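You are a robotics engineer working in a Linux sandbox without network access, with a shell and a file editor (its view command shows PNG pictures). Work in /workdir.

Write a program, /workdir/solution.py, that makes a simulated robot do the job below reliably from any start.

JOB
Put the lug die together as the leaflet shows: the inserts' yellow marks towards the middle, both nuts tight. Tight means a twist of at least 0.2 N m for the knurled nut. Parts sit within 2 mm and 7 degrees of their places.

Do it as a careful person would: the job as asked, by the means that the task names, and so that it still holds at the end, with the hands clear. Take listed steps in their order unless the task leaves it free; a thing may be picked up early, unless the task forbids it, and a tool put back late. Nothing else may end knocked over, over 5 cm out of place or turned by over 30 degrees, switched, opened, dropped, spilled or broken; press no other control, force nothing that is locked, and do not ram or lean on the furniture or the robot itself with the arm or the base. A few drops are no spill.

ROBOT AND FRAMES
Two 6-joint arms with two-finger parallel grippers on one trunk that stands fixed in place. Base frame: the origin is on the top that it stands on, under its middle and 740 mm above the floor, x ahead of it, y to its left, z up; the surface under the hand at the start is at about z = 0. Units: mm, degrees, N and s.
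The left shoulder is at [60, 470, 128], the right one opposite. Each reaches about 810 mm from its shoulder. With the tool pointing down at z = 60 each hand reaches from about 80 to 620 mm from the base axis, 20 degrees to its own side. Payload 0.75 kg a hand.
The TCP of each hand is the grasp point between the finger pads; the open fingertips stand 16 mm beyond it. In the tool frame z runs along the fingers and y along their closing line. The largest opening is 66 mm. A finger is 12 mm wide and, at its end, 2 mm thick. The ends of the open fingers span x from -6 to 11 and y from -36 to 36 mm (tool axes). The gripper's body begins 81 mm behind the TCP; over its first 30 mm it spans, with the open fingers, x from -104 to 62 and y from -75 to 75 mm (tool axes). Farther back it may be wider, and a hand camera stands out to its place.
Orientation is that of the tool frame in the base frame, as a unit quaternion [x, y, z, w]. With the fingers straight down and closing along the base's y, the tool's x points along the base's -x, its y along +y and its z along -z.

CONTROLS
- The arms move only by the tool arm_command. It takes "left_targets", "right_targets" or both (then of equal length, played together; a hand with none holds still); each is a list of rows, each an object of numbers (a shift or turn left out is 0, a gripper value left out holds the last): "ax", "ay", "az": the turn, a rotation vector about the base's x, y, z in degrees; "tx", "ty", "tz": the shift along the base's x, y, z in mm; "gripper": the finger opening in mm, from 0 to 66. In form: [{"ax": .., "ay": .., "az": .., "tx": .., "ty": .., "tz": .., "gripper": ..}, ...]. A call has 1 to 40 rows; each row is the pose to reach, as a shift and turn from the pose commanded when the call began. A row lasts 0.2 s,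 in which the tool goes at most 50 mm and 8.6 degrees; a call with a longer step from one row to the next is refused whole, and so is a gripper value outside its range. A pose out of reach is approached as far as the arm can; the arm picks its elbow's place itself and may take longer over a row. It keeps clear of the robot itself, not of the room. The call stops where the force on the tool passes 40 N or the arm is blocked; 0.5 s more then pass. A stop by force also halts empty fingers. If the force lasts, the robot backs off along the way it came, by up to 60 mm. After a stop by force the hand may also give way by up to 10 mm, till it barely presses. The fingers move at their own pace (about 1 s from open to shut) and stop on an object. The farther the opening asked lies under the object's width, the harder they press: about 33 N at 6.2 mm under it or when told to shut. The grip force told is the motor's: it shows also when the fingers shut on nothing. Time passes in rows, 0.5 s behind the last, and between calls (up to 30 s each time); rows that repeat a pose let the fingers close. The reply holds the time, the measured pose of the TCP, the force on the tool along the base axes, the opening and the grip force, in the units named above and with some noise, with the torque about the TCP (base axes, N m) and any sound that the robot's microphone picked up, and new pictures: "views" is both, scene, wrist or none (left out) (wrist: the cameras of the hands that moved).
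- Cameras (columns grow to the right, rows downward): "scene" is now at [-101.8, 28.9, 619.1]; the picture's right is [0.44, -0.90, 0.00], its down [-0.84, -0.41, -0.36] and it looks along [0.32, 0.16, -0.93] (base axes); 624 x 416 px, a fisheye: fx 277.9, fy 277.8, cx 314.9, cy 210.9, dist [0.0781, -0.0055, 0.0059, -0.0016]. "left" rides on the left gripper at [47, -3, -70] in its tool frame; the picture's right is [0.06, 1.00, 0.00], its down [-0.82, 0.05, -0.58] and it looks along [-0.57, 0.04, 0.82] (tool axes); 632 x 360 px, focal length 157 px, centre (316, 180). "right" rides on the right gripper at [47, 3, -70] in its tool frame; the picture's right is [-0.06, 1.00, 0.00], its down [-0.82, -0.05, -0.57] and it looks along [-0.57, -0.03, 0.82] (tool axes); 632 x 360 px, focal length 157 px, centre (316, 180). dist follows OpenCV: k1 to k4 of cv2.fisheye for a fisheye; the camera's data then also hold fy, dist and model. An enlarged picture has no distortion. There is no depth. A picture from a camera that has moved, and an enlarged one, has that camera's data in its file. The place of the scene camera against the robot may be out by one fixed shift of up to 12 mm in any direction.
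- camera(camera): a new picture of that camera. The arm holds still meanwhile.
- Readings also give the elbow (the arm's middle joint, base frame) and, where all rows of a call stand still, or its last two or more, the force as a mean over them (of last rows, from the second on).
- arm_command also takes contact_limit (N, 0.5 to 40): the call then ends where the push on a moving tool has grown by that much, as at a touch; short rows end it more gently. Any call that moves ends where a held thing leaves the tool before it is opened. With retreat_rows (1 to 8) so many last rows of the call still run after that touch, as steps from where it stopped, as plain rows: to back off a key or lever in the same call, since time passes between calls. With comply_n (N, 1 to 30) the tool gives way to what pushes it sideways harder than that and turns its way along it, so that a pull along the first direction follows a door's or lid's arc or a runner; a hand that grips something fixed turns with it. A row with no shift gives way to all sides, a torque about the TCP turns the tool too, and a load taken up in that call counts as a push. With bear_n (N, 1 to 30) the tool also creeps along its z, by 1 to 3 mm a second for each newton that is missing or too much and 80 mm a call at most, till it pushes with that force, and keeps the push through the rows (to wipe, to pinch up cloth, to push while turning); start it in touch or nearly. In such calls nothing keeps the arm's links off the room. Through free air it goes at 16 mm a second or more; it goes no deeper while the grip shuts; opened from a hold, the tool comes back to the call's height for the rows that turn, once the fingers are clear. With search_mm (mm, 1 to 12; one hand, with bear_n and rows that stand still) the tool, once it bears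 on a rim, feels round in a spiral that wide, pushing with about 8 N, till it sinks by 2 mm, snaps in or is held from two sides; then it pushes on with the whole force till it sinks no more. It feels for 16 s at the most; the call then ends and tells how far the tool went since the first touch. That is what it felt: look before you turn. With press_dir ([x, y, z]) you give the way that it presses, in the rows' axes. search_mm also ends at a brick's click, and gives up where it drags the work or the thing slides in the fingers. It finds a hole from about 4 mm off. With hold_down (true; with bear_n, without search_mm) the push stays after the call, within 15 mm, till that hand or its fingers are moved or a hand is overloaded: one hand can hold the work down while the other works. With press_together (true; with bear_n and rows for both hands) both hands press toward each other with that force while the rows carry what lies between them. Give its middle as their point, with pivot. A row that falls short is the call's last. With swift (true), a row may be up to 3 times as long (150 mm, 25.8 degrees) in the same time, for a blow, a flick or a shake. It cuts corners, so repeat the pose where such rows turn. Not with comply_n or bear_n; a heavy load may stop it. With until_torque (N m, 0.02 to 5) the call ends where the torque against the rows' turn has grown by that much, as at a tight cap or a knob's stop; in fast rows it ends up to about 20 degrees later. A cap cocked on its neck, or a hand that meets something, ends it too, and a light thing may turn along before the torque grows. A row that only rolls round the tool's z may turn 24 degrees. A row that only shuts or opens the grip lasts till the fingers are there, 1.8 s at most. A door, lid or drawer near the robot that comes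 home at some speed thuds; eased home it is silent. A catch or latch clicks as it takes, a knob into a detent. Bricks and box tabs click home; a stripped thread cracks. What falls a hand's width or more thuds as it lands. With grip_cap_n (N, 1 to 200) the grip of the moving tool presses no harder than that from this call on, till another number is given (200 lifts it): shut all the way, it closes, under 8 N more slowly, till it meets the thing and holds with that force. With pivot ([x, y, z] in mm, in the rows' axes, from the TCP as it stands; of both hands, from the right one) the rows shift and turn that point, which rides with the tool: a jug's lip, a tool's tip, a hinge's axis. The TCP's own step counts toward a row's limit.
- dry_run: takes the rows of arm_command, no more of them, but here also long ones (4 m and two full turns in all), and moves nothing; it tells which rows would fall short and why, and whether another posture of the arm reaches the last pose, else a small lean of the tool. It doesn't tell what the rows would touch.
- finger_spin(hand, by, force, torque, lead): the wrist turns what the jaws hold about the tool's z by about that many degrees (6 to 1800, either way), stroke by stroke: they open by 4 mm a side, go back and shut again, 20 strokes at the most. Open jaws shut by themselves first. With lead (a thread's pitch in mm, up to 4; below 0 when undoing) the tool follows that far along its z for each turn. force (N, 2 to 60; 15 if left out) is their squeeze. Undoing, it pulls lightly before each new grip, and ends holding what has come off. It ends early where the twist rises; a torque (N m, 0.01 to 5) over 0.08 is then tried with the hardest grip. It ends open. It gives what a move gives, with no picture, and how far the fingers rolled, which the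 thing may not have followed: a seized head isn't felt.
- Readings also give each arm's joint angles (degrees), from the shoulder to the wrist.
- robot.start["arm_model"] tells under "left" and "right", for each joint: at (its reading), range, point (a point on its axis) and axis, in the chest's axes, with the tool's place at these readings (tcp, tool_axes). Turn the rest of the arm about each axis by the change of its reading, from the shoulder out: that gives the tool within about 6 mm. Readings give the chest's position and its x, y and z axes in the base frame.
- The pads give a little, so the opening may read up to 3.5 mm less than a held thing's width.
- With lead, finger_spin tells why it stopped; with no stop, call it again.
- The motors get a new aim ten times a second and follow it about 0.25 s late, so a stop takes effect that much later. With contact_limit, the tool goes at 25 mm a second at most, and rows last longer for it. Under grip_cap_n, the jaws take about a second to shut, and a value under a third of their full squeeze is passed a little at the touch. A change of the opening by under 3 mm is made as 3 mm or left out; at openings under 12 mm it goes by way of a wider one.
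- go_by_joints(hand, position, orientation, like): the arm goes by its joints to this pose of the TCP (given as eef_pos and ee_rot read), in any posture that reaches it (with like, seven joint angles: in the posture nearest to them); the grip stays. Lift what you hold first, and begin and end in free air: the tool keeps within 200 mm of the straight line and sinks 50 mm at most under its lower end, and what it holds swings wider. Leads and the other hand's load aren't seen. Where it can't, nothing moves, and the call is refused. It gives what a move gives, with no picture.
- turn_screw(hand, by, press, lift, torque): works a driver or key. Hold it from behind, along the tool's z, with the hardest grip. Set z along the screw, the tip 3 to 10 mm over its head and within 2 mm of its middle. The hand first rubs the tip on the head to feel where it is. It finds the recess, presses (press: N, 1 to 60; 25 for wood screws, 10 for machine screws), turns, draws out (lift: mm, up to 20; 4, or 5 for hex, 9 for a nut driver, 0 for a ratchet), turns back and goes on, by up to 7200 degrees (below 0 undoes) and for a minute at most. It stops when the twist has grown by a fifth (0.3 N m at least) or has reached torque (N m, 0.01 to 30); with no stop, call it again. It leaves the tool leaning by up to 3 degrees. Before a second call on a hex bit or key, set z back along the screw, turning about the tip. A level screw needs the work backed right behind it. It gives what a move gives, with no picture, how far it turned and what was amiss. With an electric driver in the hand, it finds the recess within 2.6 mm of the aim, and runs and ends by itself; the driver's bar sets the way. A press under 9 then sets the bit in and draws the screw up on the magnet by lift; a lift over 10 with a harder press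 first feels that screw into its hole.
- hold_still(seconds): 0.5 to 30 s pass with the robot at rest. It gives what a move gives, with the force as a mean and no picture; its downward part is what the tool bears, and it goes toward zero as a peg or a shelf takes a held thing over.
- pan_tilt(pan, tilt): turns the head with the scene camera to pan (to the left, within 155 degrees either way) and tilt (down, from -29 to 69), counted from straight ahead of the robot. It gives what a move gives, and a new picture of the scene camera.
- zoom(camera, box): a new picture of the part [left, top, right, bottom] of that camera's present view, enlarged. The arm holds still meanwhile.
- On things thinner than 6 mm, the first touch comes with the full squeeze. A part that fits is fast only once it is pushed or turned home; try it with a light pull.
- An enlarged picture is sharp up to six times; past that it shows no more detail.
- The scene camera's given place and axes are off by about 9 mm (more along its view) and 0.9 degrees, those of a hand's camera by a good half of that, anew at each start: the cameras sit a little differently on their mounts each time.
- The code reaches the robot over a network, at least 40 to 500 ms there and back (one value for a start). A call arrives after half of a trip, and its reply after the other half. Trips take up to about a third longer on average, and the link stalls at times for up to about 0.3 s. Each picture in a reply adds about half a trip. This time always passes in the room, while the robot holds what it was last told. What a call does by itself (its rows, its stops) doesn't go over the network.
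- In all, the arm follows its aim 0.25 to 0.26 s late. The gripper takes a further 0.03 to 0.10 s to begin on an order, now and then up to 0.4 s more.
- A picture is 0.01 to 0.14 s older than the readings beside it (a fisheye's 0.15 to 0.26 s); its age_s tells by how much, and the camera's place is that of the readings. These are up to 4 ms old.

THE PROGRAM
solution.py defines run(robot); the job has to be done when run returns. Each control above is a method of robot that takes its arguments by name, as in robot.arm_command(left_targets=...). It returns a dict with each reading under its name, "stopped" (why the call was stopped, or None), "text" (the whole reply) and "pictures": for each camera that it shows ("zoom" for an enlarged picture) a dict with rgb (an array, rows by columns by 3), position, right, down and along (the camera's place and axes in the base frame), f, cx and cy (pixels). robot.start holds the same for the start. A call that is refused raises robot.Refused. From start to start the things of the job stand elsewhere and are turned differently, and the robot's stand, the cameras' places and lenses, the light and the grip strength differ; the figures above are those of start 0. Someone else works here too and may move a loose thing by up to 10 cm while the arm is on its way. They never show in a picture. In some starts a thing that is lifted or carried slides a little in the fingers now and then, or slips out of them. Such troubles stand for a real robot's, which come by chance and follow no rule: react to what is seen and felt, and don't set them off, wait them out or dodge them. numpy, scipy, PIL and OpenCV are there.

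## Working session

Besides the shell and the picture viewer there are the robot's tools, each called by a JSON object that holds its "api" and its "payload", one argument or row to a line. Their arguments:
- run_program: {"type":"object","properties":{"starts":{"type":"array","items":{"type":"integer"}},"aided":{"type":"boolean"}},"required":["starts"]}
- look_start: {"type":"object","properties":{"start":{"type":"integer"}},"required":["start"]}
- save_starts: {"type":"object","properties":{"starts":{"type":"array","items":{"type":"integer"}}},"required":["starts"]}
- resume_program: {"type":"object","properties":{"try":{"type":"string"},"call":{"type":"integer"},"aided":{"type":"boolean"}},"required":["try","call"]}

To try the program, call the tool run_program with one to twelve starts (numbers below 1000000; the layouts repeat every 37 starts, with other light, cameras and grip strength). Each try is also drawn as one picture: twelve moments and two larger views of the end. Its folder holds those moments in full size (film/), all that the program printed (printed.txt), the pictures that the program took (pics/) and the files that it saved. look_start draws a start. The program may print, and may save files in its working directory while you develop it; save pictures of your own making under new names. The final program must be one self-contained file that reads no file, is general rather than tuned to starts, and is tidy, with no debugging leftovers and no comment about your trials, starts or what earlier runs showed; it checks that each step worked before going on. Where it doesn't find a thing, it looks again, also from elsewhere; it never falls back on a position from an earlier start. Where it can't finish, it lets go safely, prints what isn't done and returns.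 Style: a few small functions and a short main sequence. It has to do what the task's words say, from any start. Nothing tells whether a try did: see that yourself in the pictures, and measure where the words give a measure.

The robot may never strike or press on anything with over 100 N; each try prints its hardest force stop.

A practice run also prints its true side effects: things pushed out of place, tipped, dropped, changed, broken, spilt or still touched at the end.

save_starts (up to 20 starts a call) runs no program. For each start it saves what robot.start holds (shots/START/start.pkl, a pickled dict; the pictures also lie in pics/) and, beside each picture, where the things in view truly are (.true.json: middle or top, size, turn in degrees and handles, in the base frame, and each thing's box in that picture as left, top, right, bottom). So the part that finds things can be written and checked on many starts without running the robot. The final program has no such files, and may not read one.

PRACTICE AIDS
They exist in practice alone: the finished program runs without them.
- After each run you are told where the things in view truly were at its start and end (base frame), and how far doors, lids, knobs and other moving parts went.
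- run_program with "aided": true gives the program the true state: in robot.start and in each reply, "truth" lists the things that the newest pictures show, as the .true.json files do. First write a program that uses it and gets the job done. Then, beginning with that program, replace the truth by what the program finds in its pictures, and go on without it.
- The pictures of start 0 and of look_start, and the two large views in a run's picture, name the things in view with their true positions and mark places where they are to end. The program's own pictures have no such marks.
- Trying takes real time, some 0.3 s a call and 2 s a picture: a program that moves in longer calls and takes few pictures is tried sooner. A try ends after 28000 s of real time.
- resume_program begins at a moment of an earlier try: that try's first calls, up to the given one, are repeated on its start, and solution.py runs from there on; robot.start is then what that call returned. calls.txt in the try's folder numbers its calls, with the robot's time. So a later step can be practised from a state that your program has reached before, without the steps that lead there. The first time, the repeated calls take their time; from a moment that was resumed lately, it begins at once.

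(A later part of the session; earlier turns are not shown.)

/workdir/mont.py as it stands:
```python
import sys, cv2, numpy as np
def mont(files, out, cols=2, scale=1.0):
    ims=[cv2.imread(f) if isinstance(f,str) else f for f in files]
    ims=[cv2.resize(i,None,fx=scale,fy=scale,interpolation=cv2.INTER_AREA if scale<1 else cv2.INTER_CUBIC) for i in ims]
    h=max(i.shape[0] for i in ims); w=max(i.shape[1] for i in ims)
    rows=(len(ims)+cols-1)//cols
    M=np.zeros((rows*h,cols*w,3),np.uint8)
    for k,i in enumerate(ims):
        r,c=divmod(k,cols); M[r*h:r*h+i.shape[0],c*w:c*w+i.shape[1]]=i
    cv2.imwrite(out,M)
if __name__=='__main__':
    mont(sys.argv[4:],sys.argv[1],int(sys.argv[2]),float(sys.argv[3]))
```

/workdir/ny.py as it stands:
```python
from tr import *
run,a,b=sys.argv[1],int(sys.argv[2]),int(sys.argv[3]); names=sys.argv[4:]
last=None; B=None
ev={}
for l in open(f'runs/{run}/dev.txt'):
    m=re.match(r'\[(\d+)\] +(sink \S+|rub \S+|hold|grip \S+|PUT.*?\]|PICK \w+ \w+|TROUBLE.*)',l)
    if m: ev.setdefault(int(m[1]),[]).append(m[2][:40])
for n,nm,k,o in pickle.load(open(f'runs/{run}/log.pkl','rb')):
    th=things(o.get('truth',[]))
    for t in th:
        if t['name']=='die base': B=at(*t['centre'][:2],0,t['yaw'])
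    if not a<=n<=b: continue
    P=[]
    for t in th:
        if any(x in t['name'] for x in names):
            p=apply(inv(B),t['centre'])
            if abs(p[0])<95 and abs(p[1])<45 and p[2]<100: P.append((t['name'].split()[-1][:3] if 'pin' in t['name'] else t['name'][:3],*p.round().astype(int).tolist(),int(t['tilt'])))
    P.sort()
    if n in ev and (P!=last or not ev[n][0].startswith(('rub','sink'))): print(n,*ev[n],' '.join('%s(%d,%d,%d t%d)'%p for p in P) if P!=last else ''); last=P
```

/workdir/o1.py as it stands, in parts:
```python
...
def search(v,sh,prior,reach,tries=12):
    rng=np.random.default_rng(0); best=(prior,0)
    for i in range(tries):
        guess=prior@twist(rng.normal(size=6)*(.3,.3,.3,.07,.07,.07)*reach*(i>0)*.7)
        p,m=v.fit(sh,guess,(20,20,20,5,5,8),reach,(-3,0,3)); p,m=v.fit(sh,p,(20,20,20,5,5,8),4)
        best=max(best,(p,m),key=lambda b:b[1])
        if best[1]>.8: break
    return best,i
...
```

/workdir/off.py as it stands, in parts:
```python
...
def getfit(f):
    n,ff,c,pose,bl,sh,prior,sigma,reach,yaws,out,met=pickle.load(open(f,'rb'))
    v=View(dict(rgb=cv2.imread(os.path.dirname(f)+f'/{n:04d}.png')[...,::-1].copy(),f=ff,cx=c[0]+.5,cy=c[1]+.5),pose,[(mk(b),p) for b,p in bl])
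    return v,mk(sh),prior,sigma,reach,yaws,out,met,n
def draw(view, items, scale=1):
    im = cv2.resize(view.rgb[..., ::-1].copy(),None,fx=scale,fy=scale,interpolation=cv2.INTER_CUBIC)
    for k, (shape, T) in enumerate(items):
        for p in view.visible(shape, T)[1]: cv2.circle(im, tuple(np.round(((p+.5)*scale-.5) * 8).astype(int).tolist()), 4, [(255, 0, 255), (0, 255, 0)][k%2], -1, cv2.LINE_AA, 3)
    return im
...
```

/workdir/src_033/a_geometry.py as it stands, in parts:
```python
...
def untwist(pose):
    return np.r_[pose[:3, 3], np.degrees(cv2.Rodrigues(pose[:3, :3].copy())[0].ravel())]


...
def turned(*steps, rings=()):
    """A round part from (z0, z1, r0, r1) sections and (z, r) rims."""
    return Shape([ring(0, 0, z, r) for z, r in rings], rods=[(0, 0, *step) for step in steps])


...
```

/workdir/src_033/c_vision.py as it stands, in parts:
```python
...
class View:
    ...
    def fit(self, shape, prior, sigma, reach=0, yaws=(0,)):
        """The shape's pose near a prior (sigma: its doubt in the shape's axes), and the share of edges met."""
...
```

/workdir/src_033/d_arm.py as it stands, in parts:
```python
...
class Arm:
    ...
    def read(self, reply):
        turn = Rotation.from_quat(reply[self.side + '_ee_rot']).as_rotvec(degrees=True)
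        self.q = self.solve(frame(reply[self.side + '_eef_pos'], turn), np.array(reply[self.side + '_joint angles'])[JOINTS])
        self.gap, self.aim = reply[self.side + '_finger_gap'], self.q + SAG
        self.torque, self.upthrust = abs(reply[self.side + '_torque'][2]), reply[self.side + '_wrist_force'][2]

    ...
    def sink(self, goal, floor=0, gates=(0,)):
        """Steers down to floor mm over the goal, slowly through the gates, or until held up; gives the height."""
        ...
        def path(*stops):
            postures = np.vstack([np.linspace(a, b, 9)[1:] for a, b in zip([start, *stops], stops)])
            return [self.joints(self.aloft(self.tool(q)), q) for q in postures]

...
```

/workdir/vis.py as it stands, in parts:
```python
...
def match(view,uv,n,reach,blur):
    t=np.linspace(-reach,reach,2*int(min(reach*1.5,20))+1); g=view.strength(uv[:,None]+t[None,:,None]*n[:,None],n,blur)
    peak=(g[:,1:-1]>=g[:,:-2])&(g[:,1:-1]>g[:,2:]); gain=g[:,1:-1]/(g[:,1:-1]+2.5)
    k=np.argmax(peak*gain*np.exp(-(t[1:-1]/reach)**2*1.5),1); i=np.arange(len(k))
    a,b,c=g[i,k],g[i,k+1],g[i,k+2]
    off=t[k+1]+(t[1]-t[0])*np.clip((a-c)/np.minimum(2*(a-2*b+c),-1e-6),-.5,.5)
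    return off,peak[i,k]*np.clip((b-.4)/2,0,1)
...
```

View /workdir/v/a.png

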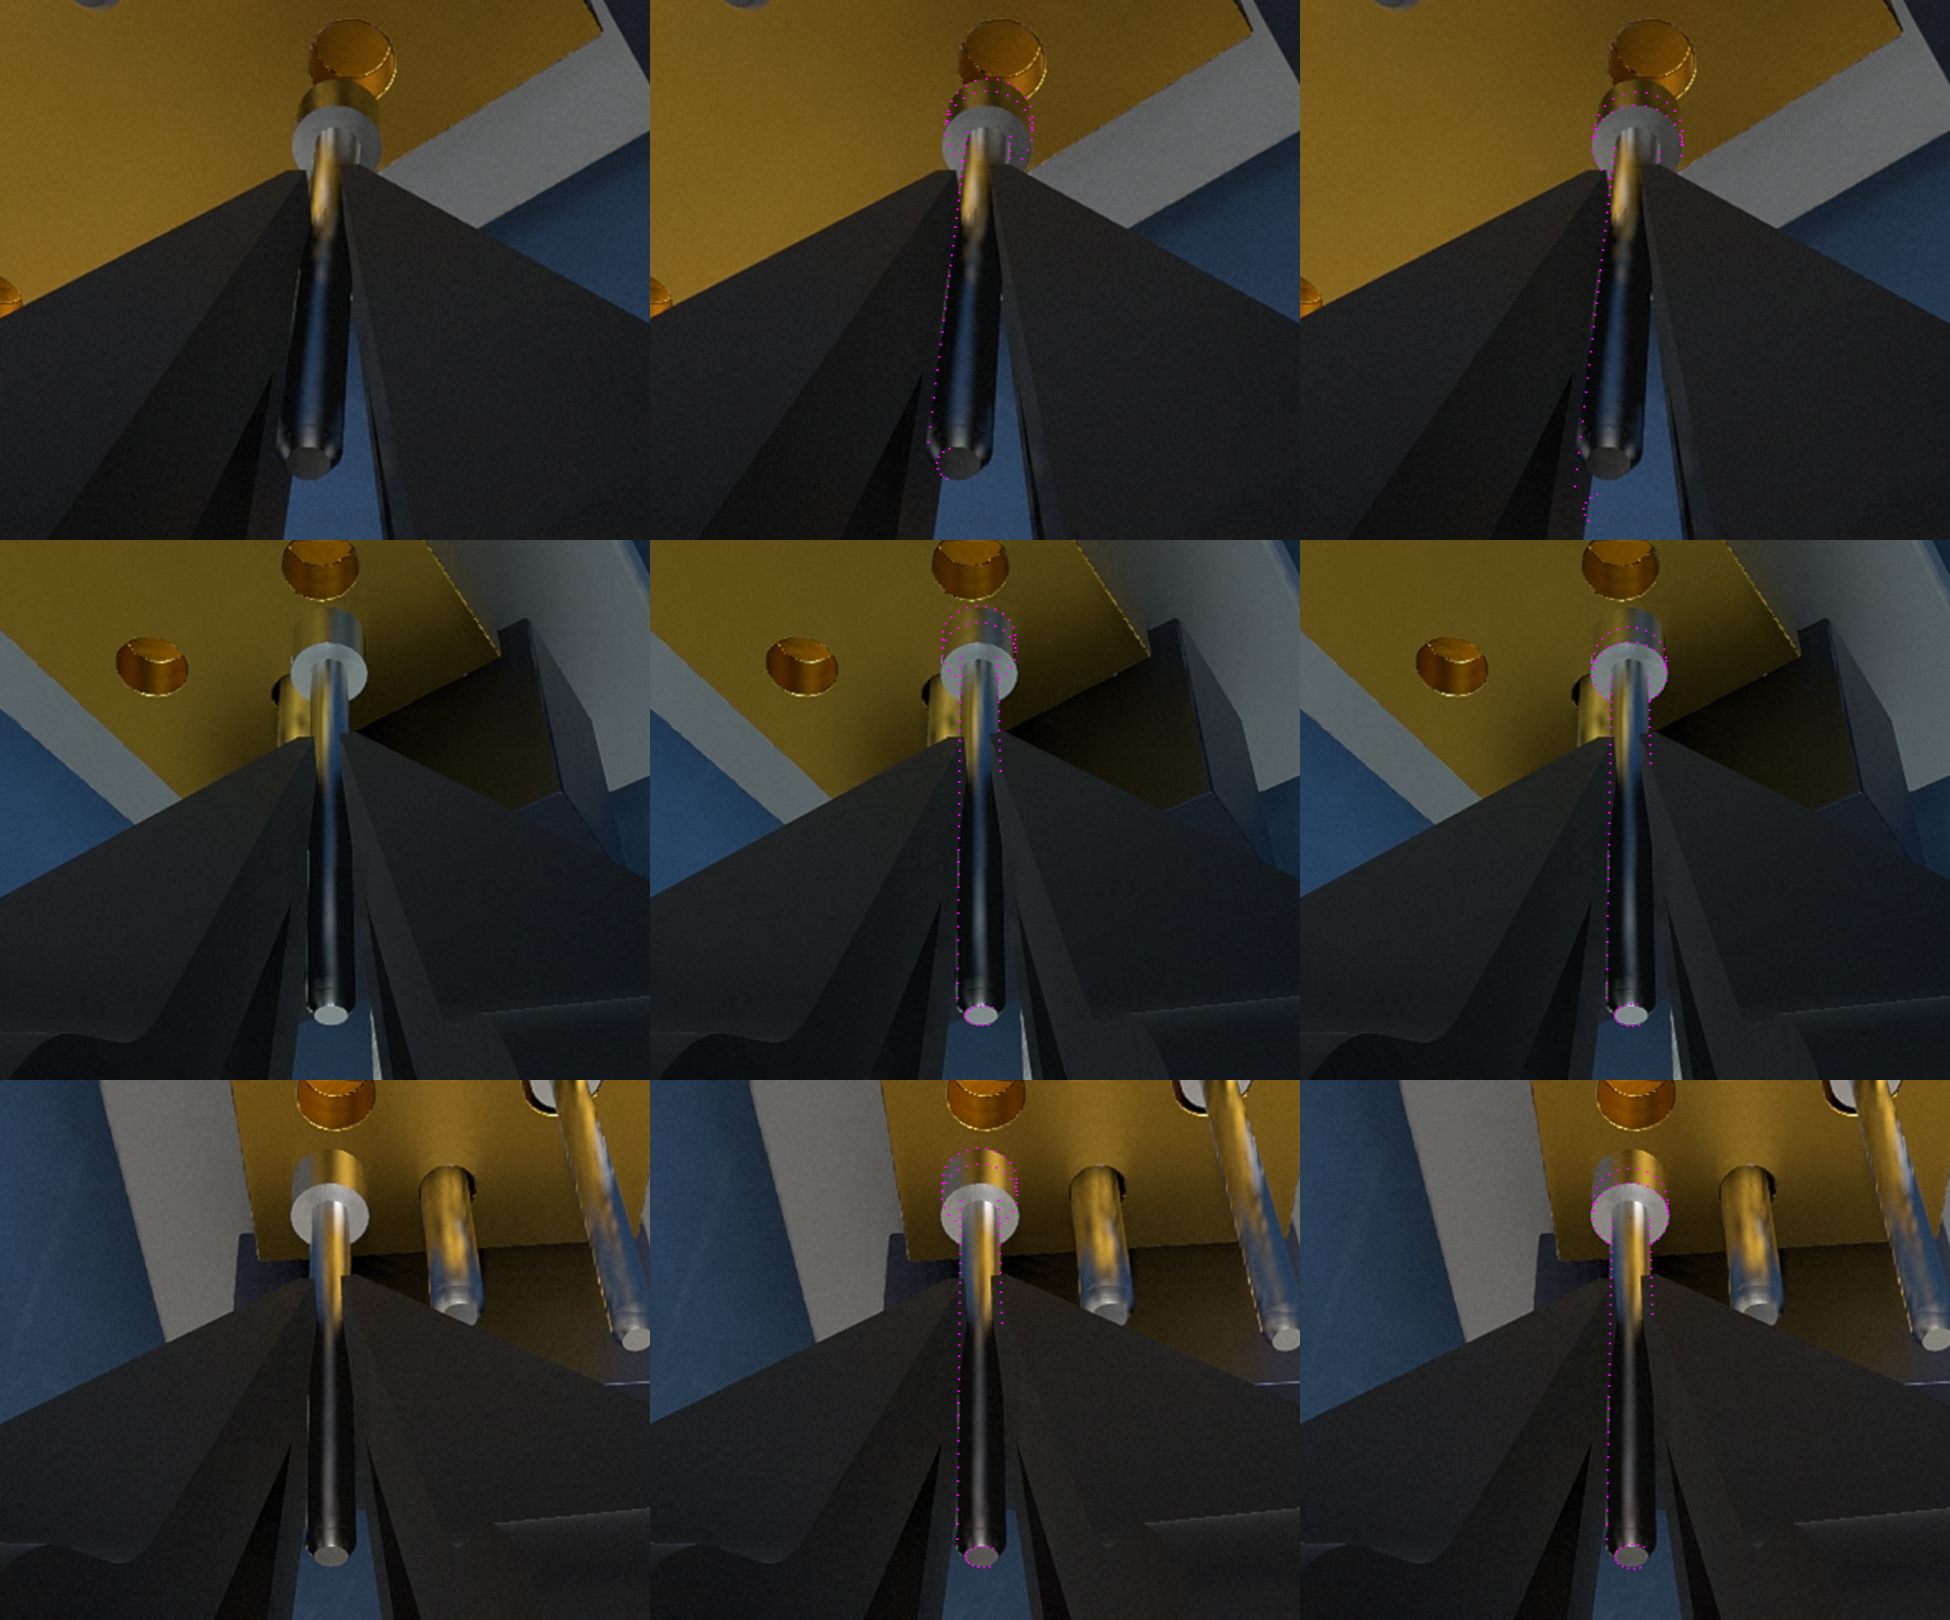

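```bash
cd /workdir && cat > ho.py <<'E'
from off import *
import re
def holds(name,runs='runs/03[13]_*',first=True):
    for r in sorted(glob.glob(runs)):
        cur=None
        for l in open(r+'/dev.txt'):
            if ' PUT ' in l: cur=re.search(r'PUT (.*?) \[',l)[1]
            m=re.match(r'\[(\d+)\]   hold (\d+)',l)
            if m and cur==name:
                f=f'{r}/fits/{int(m[1]):04d}_{int(m[2]):03d}_hold.pkl'
                if os.path.exists(f): yield f
                if first: cur=None
if __name__=='__main__':
    F=[getfit(f) for f in list(holds('ejector pin'))[::2]]
    print(len(F))
    for h,r in product((3,5,5.5,6,6.5,7,7.5),(3.9,4)):
        sh=turned((0,h,r,r),(h,50,2,2),rings=[(h,r),(0,r),(51,1.35)])
        o=[v.fit(sh,prior,sigma) for v,_,prior,sigma,*_ in F]
        d=np.array([untwist(inv(f[2])@p) for f,(p,m) in zip(F,o)])
        print(h,r,'met %.3f'%np.mean([m for p,m in o]),d.mean(0),d.std(0))
E
python3 ho.py
python3 - <<'E'
from ho import *
rows=[]
for name in ('core pin','spring','sprue cone'):
    ims=[]
    for f in list(holds(name,'runs/033_*'))[1::3][:4]:
        v,sh,prior,sigma,reach,yaws,out,met,n=getfit(f); ims.append(draw(v,[(sh,out)],1.5)[:,230:720])
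    rows.append(np.hstack(ims+[ims[0]*0]*(4-len(ims))))
cv2.imwrite('v/a.png',np.vstack(rows))
E
```

```text
49
3 3.9 met 0.670 [ 0.41 -0.02 -0.04  0.04 -0.25 -0.  ] [0.35 0.17 0.06 0.1  0.37 0.  ]
3 4 met 0.675 [ 0.53 -0.04 -0.06  0.02 -0.38  0.  ] [0.33 0.15 0.06 0.1  0.3  0.  ]
5 3.9 met 0.724 [ 0.55 -0.04 -0.05  0.03 -0.41 -0.  ] [0.35 0.16 0.06 0.08 0.29 0.  ]
5 4 met 0.738 [ 0.75 -0.05 -0.06  0.02 -0.59 -0.  ] [0.41 0.15 0.06 0.08 0.35 0.  ]
5.5 3.9 met 0.757 [ 0.5  -0.04 -0.05  0.02 -0.36  0.  ] [0.35 0.15 0.05 0.09 0.26 0.  ]
5.5 4 met 0.770 [ 0.66 -0.05 -0.06  0.01 -0.51  0.  ] [0.38 0.15 0.06 0.09 0.29 0.  ]
6 3.9 met 0.767 [ 0.43 -0.04 -0.05  0.02 -0.33  0.  ] [0.36 0.15 0.05 0.09 0.22 0.  ]
6 4 met 0.781 [ 0.61 -0.06 -0.05  0.01 -0.46  0.  ] [0.29 0.14 0.06 0.09 0.23 0.  ]
6.5 3.9 met 0.769 [ 0.35 -0.04 -0.03  0.02 -0.26 -0.  ] [0.27 0.15 0.05 0.09 0.2  0.  ]
6.5 4 met 0.783 [ 0.49 -0.05 -0.04  0.01 -0.39  0.  ] [0.27 0.15 0.06 0.09 0.2  0.  ]
7 3.9 met 0.771 [ 0.22 -0.03 -0.02  0.03 -0.15  0.  ] [0.27 0.16 0.05 0.1  0.21 0.  ]
7 4 met 0.782 [ 0.35 -0.04 -0.04  0.02 -0.26  0.  ] [0.25 0.15 0.06 0.09 0.2  0.  ]
7.5 3.9 met 0.741 [ 0.09 -0.02 -0.02  0.03 -0.01  0.  ] [0.28 0.16 0.05 0.09 0.22 0.  ]
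7.5 4 met 0.748 [ 0.15 -0.03 -0.04  0.03 -0.07  0.  ] [0.26 0.15 0.06 0.09 0.27 0.  ]
```

View /workdir/v/a.png

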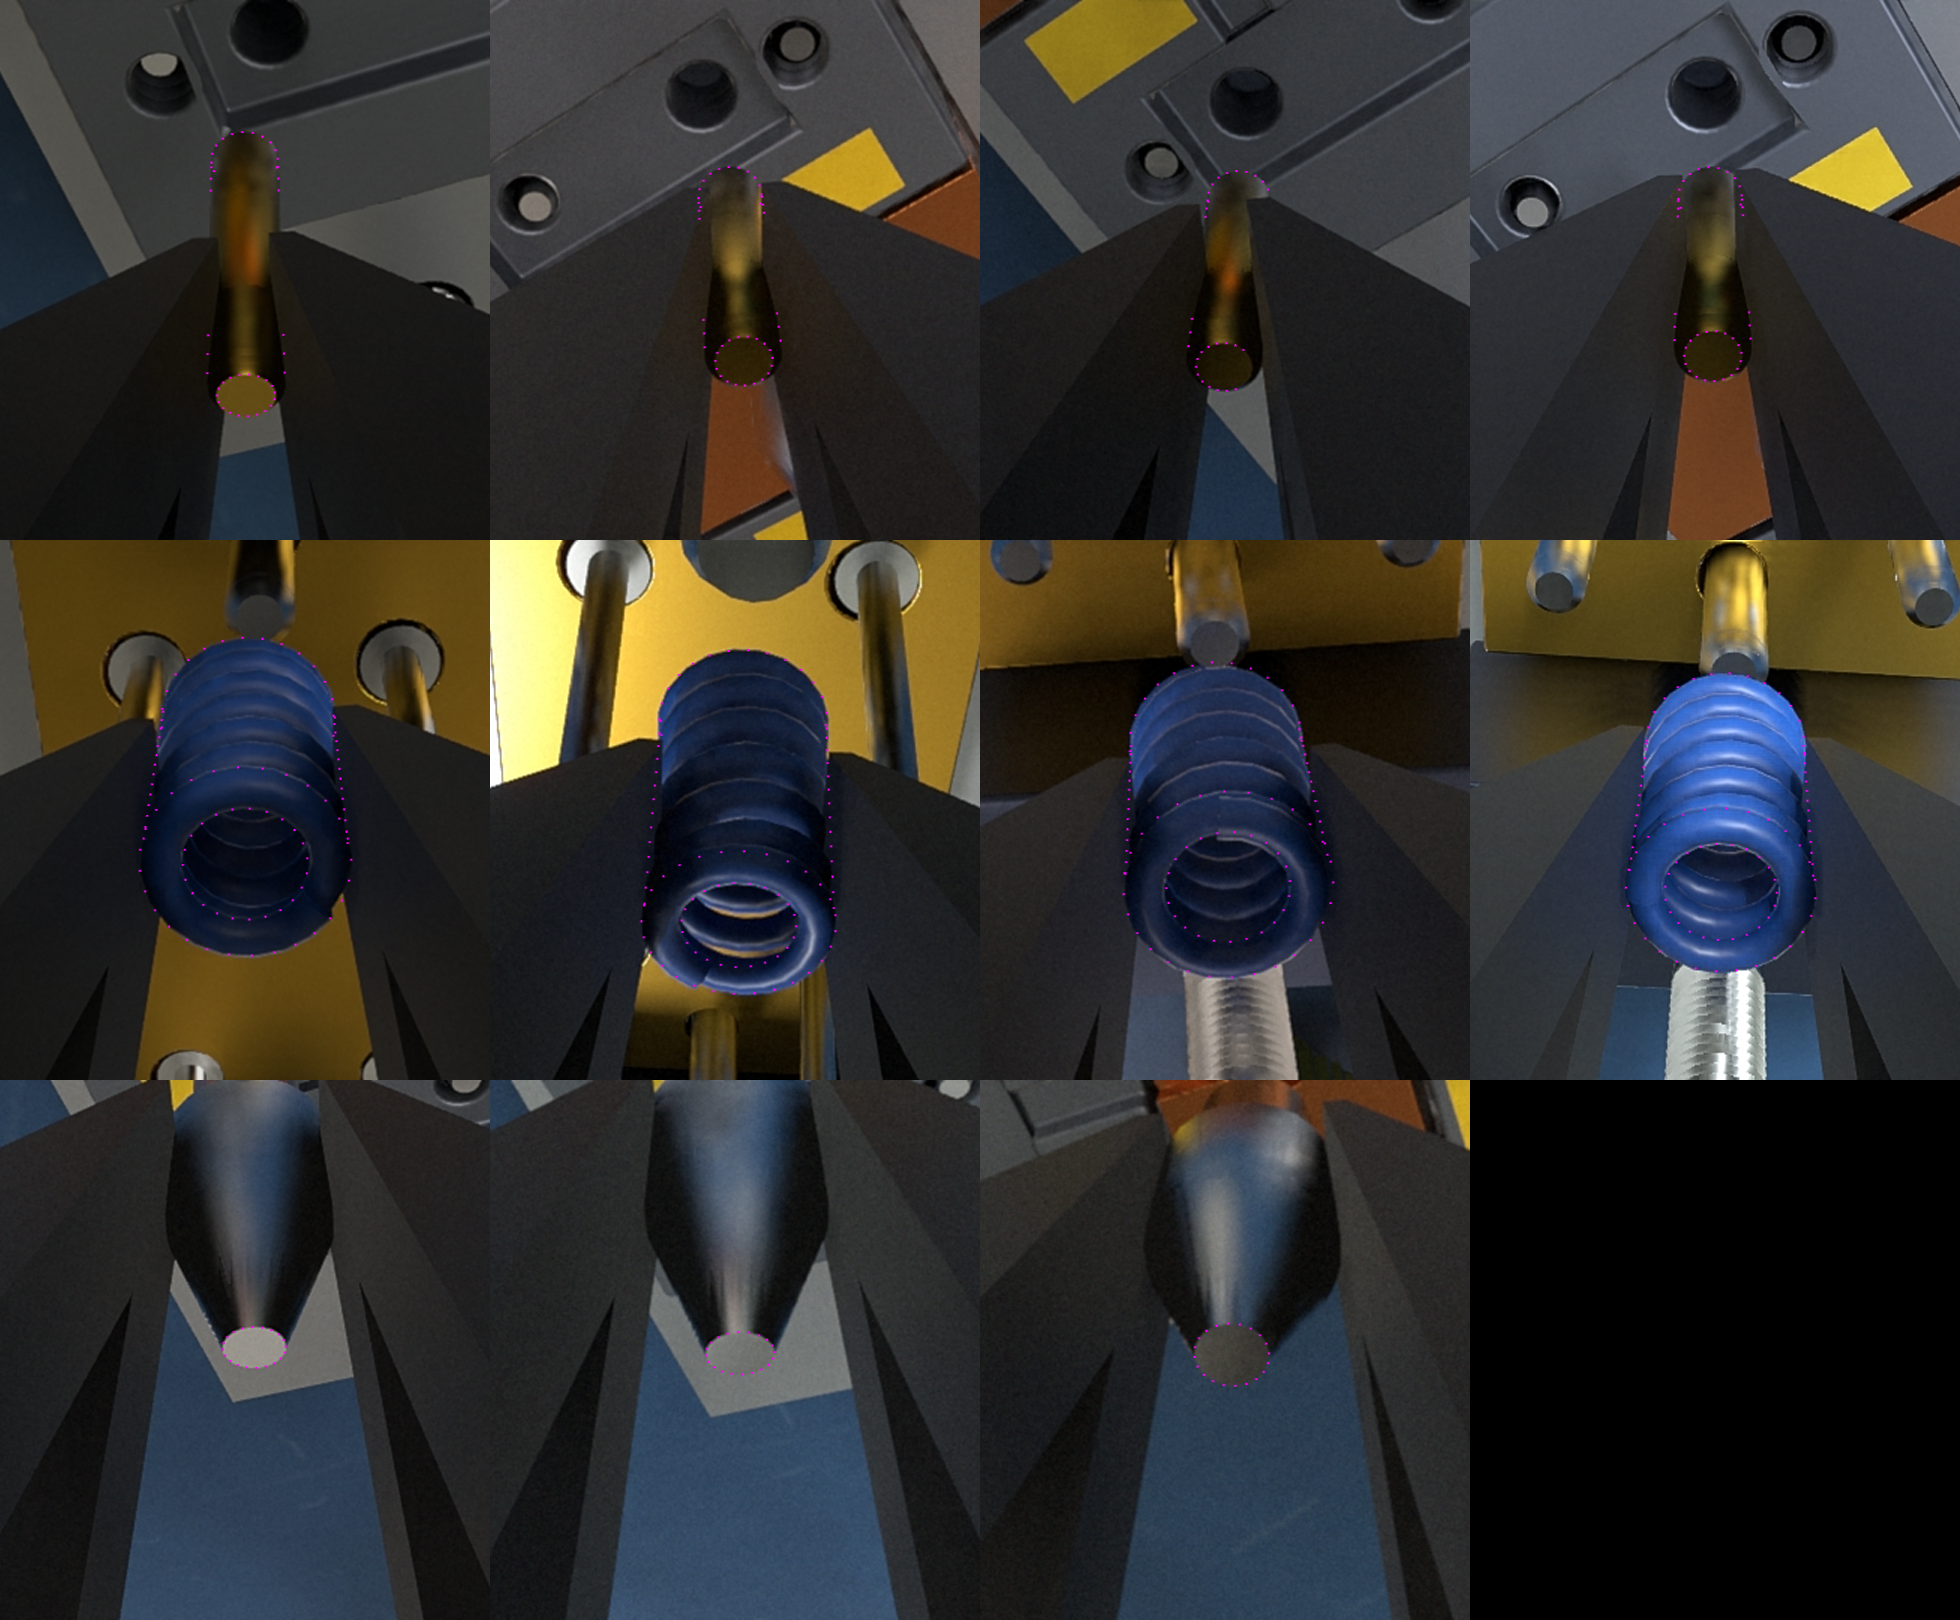

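```bash
cd /workdir && python3 - <<'E'
from ho import *
F=[getfit(f) for f in list(holds('ejector pin'))[::2]]
for h,b,r in product((6.5,7),(0,.5,1),(3.95,)):
    sh=turned((b,h,r,r),(h,50,2,2),rings=[(h,r),(b,r),(51,1.35)])
    o=[v.fit(sh,prior,sigma) for v,_,prior,sigma,*_ in F]
    d=np.array([untwist(inv(f[2])@p) for f,(p,m) in zip(F,o)])
    print(h,b,r,'met %.3f'%np.mean([m for p,m in o]),d.mean(0),d.std(0))
E
python3 - <<'E'
import re
for r in ('51','75','82','84','41'):
    txt=open(f'/workdir/runs/033_start{r}/dev.txt').read()
    for part in txt.split('===== ')[14:17]:
        if part.count('hold ')>1: print(r,'\n'.join(l[:175] for l in part.split('\n')[:40] if re.search('PICK|hold|sink.*@|locate',l) and 'CHECK' not in l and int(l[1:].split(']')[0])>=int(re.search(r'\[(\d+)\] PUT',part)[1]) or 'PICK' in l))
E
```

```text
6.5 0 3.95 met 0.781 [ 0.42 -0.05 -0.03  0.01 -0.33  0.  ] [0.27 0.15 0.05 0.09 0.19 0.  ]
6.5 0.5 3.95 met 0.775 [ 0.32 -0.04 -0.04  0.02 -0.19 -0.  ] [0.25 0.15 0.05 0.09 0.19 0.  ]
6.5 1 3.95 met 0.770 [ 0.24 -0.03 -0.05  0.03 -0.09  0.  ] [0.26 0.15 0.06 0.09 0.21 0.  ]
7 0 3.95 met 0.778 [ 0.28 -0.04 -0.03  0.02 -0.2   0.  ] [0.26 0.15 0.06 0.09 0.19 0.  ]
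7 0.5 3.95 met 0.779 [ 0.19 -0.03 -0.03  0.02 -0.1   0.  ] [0.24 0.15 0.06 0.09 0.19 0.  ]
7 1 3.95 met 0.779 [ 0.09 -0.03 -0.04  0.03  0.03  0.  ] [0.22 0.15 0.06 0.09 0.19 0.  ]
51 [892] PICK right core pin [ 181.83 -213.45   61.62] lean 0 q [ 64.  -1. 131.   2.  51.   2.] st 304
[915]   hold 180 met 0.86 best 0.86  [ 0.52  0.07 -0.03  0.06 -0.23  0.  ] gap 3.4
[916]   fit 181 locate met 0.56 n 477 f 601 [ 0.02  0.13 -0.56 -0.37 -0.12  0.16]
[916]   fit 182 locate_guest met 0.51 n 181 f 601 [ 0.04  0.08 -0.   -0.    0.   -0.08]
[924]   sink 10.74 in 7 [-0.39  0.01 10.74  0.59 -0.03  0.02] F [4.0, 8.7, 10.6] gate 0.6@1.9 0.4@1.7 0.4@1.7 0.4@1.7
[929]   hold 183 met 0.84 best 0.85  [-0.03 -0.01 -0.01  0.04  0.15  0.  ] gap 3.4
[930]   fit 184 locate met 0.55 n 500 f 594 [-0.04 -0.1  -0.61 -0.38  0.09 -0.05]
[931]   fit 185 locate met 0.63 n 559 f 415 [ 0.57 -0.13 -0.87 -0.37 -0.15  0.12]
[931]   fit 186 locate_guest met 0.54 n 181 f 415 [-0.06  0.14 -0.   -0.    0.   -0.1 ]
[941]   sink 10.86 in 9 [ 0.41  0.53 10.86  0.66 -0.06  0.16] F [3.2, 7.5, 12.6] gate 0.2@2.0 0.2@2.0 0.5@1.9 0.7@1.9
[946]   hold 187 met 0.88 best 0.89  [-0.16 -0.01  0.   -0.06  0.52 -0.  ] gap 3.4
[947]   fit 188 locate met 0.58 n 523 f 582 [-0.32  0.06 -0.67 -0.36 -0.21 -0.13]
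[947]   fit 189 locate_guest met 0.53 n 192 f 582 [-0.08  0.02 -0.   -0.    0.   -0.05]
[965]   sink 10.74 in 17 [ 0.12  0.86 10.74  0.76 -0.02 -0.21] F [4.1, 7.9, 11.0] gate 0.7@1.7 0.8@1.7 0.9@1.7
[970]   hold 190 met 0.84 best 0.85  [-0.04  0.   -0.02 -0.02  0.18  0.  ] gap 3.4
[971]   fit 191 locate met 0.58 n 482 f 594 [-0.41  0.28 -1.1  -0.14  0.08  0.18]
[971]   fit 192 locate_guest met 0.53 n 183 f 594 [-0.04  0.01 -0.   -0.    0.   -0.05]
[979]   sink 10.86 in 7 [-0.16  0.33 10.86  0.68 -0.29  0.22] F [3.6, 7.0, 10.8] gate 0.2@1.9 0.3@1.9 0.4@1.9
[984]   hold 193 met 0.83 best 0.85  [ 0.08 -0.02 -0.03 -0.05 -0.12 -0.  ] gap 3.4
[985]   fit 194 locate met 0.59 n 499 f 608 [ 0.59 -0.08 -1.32 -0.28 -0.08 -0.14]
[985]   fit 195 locate_guest met 0.51 n 178 f 608 [-0.01  0.01 -0.   -0.    0.    0.06]
[999]   hold 196 met 0.85 best 0.85  [-0.22  0.    0.02 -0.01  0.66 -0.  ] gap 3.4
[1000]   fit 197 locate met 0.58 n 554 f 590 [-0.1  -0.4  -0.94 -0.28  0.01  0.02]
[1000]   fit 198 locate_guest met 0.56 n 206 f 590 [-0.01 -0.   -0.   -0.    0.    0.04]
[1016]   sink 2.20 in 15 [ 0.08 -0.56  2.2   1.03 -0.29 -0.19] F [1.6, 2.6, 4.1] gate 0.4@2.2 0.3@2.0 0.1@1.8 0.3@1.5 0.0@1.0 0.5@0.3 0.8@-1.1 1.0@-1.4
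[1019]   fit 199 locate met 0.57 n 660 f 461 [ 0.19  0.3  -1.13 -0.29 -0.16  0.03]
[1019]   fit 200 locate_guest met 0.75 n 25 f 461 [ 0.13 -1.11  0.29  0.41  0.09  0.  ]
75 [1048] PICK right sprue cone [ 340.36 -230.34   90.  ] lean 15 q [ 33.  11. 118.  20.  45. -70.] st 359
[1071]   hold 219 met 1.00 best 1.00  [-0.16  0.01 -0.05  0.   -0.02  0.  ] gap 10.5
[1072]   fit 220 locate met 0.66 n 952 f 543 [ 0.89 -0.28  0.7   0.5  -0.11  0.45]
[1072]   fit 221 locate_guest met 0.75 n 102 f 543 [-0.32 -0.1  -0.   -0.   -0.   -0.02]
[1082]   sink 11.33 in 9 [-0.03  1.17 11.33  1.06 -0.34  0.13] F [2.9, 9.3, 9.5] gate 0.6@1.6 0.9@1.4 1.1@1.4 1.2@1.4 1.2@1.3
[1087]   hold 222 met 1.00 best 1.00  [-0.01  0.09 -0.02 -0.01  0.02  0.  ] gap 10.5
[1088]   fit 223 locate met 0.70 n 960 f 551 [-0.13 -0.    0.79  0.48 -0.11 -0.06]
[1088]   fit 224 locate_guest met 0.79 n 106 f 551 [-0.04 -0.02  0.   -0.   -0.   -0.06]
[1098]   sink 11.13 in 9 [ 0.91  1.17 11.13  1.27 -0.44 -0.01] F [3.8, 8.3, 10.0] gate 0.2@2.1 0.1@1.6 0.5@1.5 1.4@1.1 1.5@1.1
[1103]   hold 225 met 1.00 best 1.00  [ 0.3   0.13  0.03 -0.01  0.29  0.  ] gap 10.5
[1104]   fit 226 locate met 0.69 n 974 f 554 [-0.13  0.04  0.8   0.51 -0.06 -0.04]
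[1104]   fit 227 locate_guest met 0.85 n 106 f 554 [ 0.05 -0.02  0.   -0.   -0.    0.01]
[1121]   sink 2.13 in 16 [-0.35  0.6   2.13  0.94 -0.15  0.16] F [1.0, 2.4, 4.5] gate 0.7@2.1 0.7@1.9 0.8@1.8 0.5@1.5 0.1@1.0 0.9@-0.1 1.2@-0.5
[1124]   fit 228 locate met 0.72 n 960 f 573 [-0.03 -0.28  0.81  0.36 -0.08  0.02]
[1124]   fit 229 locate_guest met 1.00 n 20 f 573 [ 0.11  0.09  0.08 -0.07  0.03 -0.  ]
75 [1124] PICK right core pin [  71.06 -130.45  135.99] lean 15 q [ 80.   3. 126.  20.  44. -70.] st 323
[1142]   hold 232 met 0.97 best 0.98  [ 0.49  0.1   0.04  0.05 -0.2  -0.  ] gap 3.4
[1143]   fit 233 locate met 0.72 n 992 f 456 [ 0.15  0.22  0.73  0.4  -0.2  -0.24]
[1143]   fit 234 locate_guest met 0.80 n 228 f 456 [-0.11  0.03 -0.   -0.   -0.    0.01]
[1158]   sink 9.13 in 14 [ 0.9   1.21  9.13  1.01 -0.44  0.04] F [2.4, 6.3, 11.0] gate 0.7@2.1 0.7@1.9 0.3@1.4 0.2@1.3 0.7@0.9 0.6@0.6 1.0@0.1 1.2@0.1 1.5@0.1
[1163]   hold 235 met 0.98 best 0.98  [-0.1   0.02  0.01  0.08  0.25  0.  ] gap 3.4
[1164]   fit 236 locate met 0.75 n 1006 f 447 [ 0.61  0.69  0.98  0.6  -0.22  0.13]
[1164]   fit 237 locate_guest met 0.80 n 230 f 447 [-0.09 -0.05 -0.   -0.   -0.   -0.11]
[1176]   sink 0.87 in 11 [ 0.28  0.14  0.87  0.65 -0.11 -0.24] F [0.7, 2.0, 4.0] gate 0.5@-0.4 0.4@-0.8 0.4@-1.3
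[1179]   fit 238 locate met 0.75 n 1043 f 441 [-0.41 -0.47  1.1   0.46 -0.08 -0.11]
[1179]   fit 239 locate_guest met 0.84 n 25 f 441 [ 0.03  0.2  -0.08 -0.09  0.02  0.  ]
75 [1179] PICK left core pin [  88.26 -157.34  -89.59] lean 30 q [86. 41. 69.  1. 40. -4.] st 530
[1200]   hold 242 met 0.83 best 0.85  [-0.6   0.08 -0.06  0.04 -0.27  0.  ] gap 3.1
[1201]   fit 243 locate met 0.64 n 815 f 463 [-0.01 -0.18  0.61  0.13 -0.54 -0.1 ]
[1201]   fit 244 locate_guest met 0.77 n 238 f 463 [ 0.17 -0.19 -0.    0.    0.   -0.06]
[1215]   sink 9.82 in 13 [ 0.02 -1.39  9.82 -1.17 -0.24  0.03] F [2.9, -4.3, 9.7] gate 0.8@1.1 0.9@0.9 1.1@0.9 1.1@0.8 1.1@0.8 1.1@0.8 1.1@0.8 1.4@0.8 1.4@0.8
[1220]   hold 245 met 0.77 best 0.79  [ 0.54 -0.01  0.   -0.07 -0.84  0.  ] gap 3.1
[1221]   fit 246 locate met 0.66 n 801 f 456 [-0.01  0.33  0.96  0.26 -0.37  0.04]
[1221]   fit 247 locate_guest met 0.81 n 237 f 456 [ 0.25 -0.06 -0.    0.    0.   -0.  ]
[1233]   sink 2.20 in 11 [ 0.24 -0.07  2.2  -0.51 -0.57  0.17] F [2.5, -1.0, 3.2] gate 0.3@0.2 0.4@0.2 0.2@0.1 0.1@-0.1 0.1@-0.3
[1236]   fit 248 locate met 0.59 n 977 f 394 [ 0.13  0.03  0.93  0.25 -0.38 -0.08]
[1236]   fit 249 locate_guest met 0.73 n 25 f 394 [ 0.19 -0.29  0.3   0.13  0.04 -0.  ]
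82 [875] PICK right core pin [  61.85 -247.98   85.19] lean 0 q [ 92. -12. 143.   2.  45.   4.] st 248
[896]   hold 136 met 0.75 best 0.76  [ 0.31 -0.14  0.01 -0.    0.18  0.  ] gap 3.1
[897]   fit 137 locate met 0.69 n 636 f 538 [ 0.25  0.65 -0.82  0.23 -0.03  0.16]
[897]   fit 138 locate_guest met 0.78 n 200 f 538 [ 0.21  0.26  0.   -0.    0.    0.08]
[911]   sink 10.12 in 13 [-0.09  1.44 10.12  0.8  -0.14 -0.16] F [0.2, 11.4, 13.0] gate 0.7@2.1 0.7@2.1 0.6@2.0 0.4@2.0 0.4@1.9 0.5@1.8 1.2@1.4 1.4@1.2 1.4@1.2 1.4@1.1
[916]   hold 139 met 0.83 best 0.88  [-0.01  0.01 -0.01  0.03  0.09  0.  ] gap 3.1
[917]   fit 140 locate met 0.71 n 641 f 554 [-0.31 -0.05 -0.76  0.15  0.01 -0.09]
[917]   fit 141 locate_guest met 0.77 n 202 f 554 [ 0.24  0.08  0.   -0.    0.   -0.14]
[929]   sink 1.75 in 11 [-0.23  0.04  1.75  0.41  0.01  0.05] F [0.3, 3.4, 4.2] gate 0.6@1.5 0.2@-0.3 0.2@-0.7 0.5@-1.7 0.3@-2.1
[932]   fit 142 locate met 0.77 n 673 f 443 [ 0.35 -0.4  -0.58 -0.07 -0.12  0.14]
[932]   fit 143 locate_guest met 0.91 n 25 f 443 [-0.22  0.28  0.13 -0.12 -0.09  0.  ]
84 [778] PICK right core pin [ 240.27 -170.3    60.95] lean 0 q [ 59.  10. 117.  -2.  54.  -2.] st 369
[796]   hold 209 met 0.85 best 0.85  [ 0.16 -0.16 -0.04 -0.04 -0.18  0.  ] gap 3.2
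[797]   fit 210 locate met 0.69 n 446 f 672 [ 0.41 -0.32 -0.16 -0.42 -0.19  0.1 ]
[797]   fit 211 locate_guest met 0.77 n 190 f 672 [-0.05  0.21  0.   -0.   -0.   -0.34]
[805]   sink 10.75 in 7 [-0.26  0.47 10.75  0.31 -0.22  0.02] F [4.9, 9.5, 11.1] gate 0.5@1.8 0.5@1.8
[810]   hold 212 met 0.82 best 0.87  [-0.03  0.   -0.06  0.07  0.08 -0.  ] gap 3.2
[811]   fit 213 locate met 0.69 n 442 f 608 [-0.2  -0.06 -0.32 -0.45 -0.07  0.03]
[811]   fit 214 locate_guest met 0.73 n 185 f 608 [-0.06  0.27  0.   -0.   -0.   -0.06]
[828]   sink 2.10 in 16 [ 0.06  0.63  2.1   0.92 -0.27 -0.11] F [3.0, 5.8, 12.3] gate 0.5@1.2 0.4@0.9 0.4@0.7 0.3@0.5 0.6@0.2 0.6@-0.5 0.6@-1.5
[831]   fit 215 locate met 0.66 n 622 f 467 [ 1.02  0.28  0.97 -0.15  0.03 -0.48]
[831]   fit 216 locate_guest met 0.92 n 25 f 467 [ 0.3   0.28  0.08 -0.15  0.13  0.  ]
41 [706] PICK right sprue cone [309.34 -83.81  75.  ] lean 15 q [ 55.  20. 104.   8.  41. -27.] st 419
[728]   hold 154 met 1.00 best 1.00  [-0.15  0.24  0.   -0.03 -0.16 -0.  ] gap 10.4
[729]   fit 155 locate met 0.63 n 850 f 504 [-0.54 -0.26  0.64  0.11 -0.15  0.15]
[729]   fit 156 locate_guest met 0.79 n 105 f 504 [ 0.09  0.01  0.    0.   -0.   -0.01]
[744]   sink 10.33 in 14 [ 1.01  1.18 10.33  1.07 -0.54 -0.23] F [2.3, 3.1, 11.3] gate 1.1@2.0 1.2@1.6 1.0@0.4 1.0@0.2 1.0@0.0 1.0@0.0 1.0@0.0 0.9@0.0 1.0@0.0 1.6@0.3
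[749]   hold 157 met 1.00 best 1.00  [ 0.02 -0.08  0.04  0.   -0.06 -0.  ] gap 10.4
[750]   fit 158 locate met 0.64 n 844 f 511 [-0.11  0.12  0.42  0.09 -0.09  0.11]
[750]   fit 159 locate_guest met 0.81 n 103 f 511 [-0.26  0.03 -0.    0.   -0.   -0.1 ]
[762]   sink 2.27 in 11 [-0.79  0.46  2.27  0.9  -0.2   0.22] F [-0.9, 0.1, 2.8] gate 0.6@-0.4 0.3@-1.4
[765]   fit 160 locate met 0.63 n 932 f 511 [ 0.06  0.36  0.64  0.17 -0.08 -0.27]
[765]   fit 161 locate_guest met 1.00 n 20 f 511 [ 0.19  0.18  0.09 -0.11  0.07 -0.  ]
```

```bash
cd /workdir && python3 - <<'E'
from off import *
ims=[]
for f in ('0916_181_locate','0916_182_locate_guest'):
    v,sh,prior,sigma,reach,yaws,out,met,n=getfit(f'runs/033_start51/fits/{f}.pkl'); ims.append(draw(v,[(sh,out)],2.2))
cv2.imwrite('v/a.png',np.vstack(ims))
E
python3 ny.py 033_start51 890 1020 insert runner "core pin" holder | cut -c1-200 | head
```

```text
890 grip 22.0 cav(-26,1,67 t0) cav(27,1,67 t0) hol(0,0,59 t0) run(1,1,67 t0)
892 PICK right core 
910 grip 0 
911 PUT core pin [-26.5   4.4  62. ] 
915 hold cav(-26,1,67 t0) cav(27,1,67 t0) hol(0,0,59 t0) pin(25,-5,99 t0) run(1,1,67 t0)
924 sink 10.74 cav(-26,1,67 t0) cav(27,1,67 t0) hol(0,0,59 t0) pin(27,-5,84 t1) run(1,1,67 t0)
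929 hold cav(-26,1,67 t0) cav(27,1,67 t0) hol(0,0,59 t0) pin(25,-5,99 t0) run(1,1,67 t0)
941 sink 10.86 cav(-26,1,67 t0) cav(27,1,67 t0) hol(0,0,59 t0) pin(26,-4,84 t0) run(1,1,67 t0)
946 hold cav(-26,1,67 t0) cav(27,1,67 t0) hol(0,0,59 t0) run(1,1,67 t0)
965 sink 10.74 cav(-26,1,67 t0) cav(27,1,67 t0) hol(0,0,59 t0) pin(27,-6,84 t1) run(1,1,67 t0)
```

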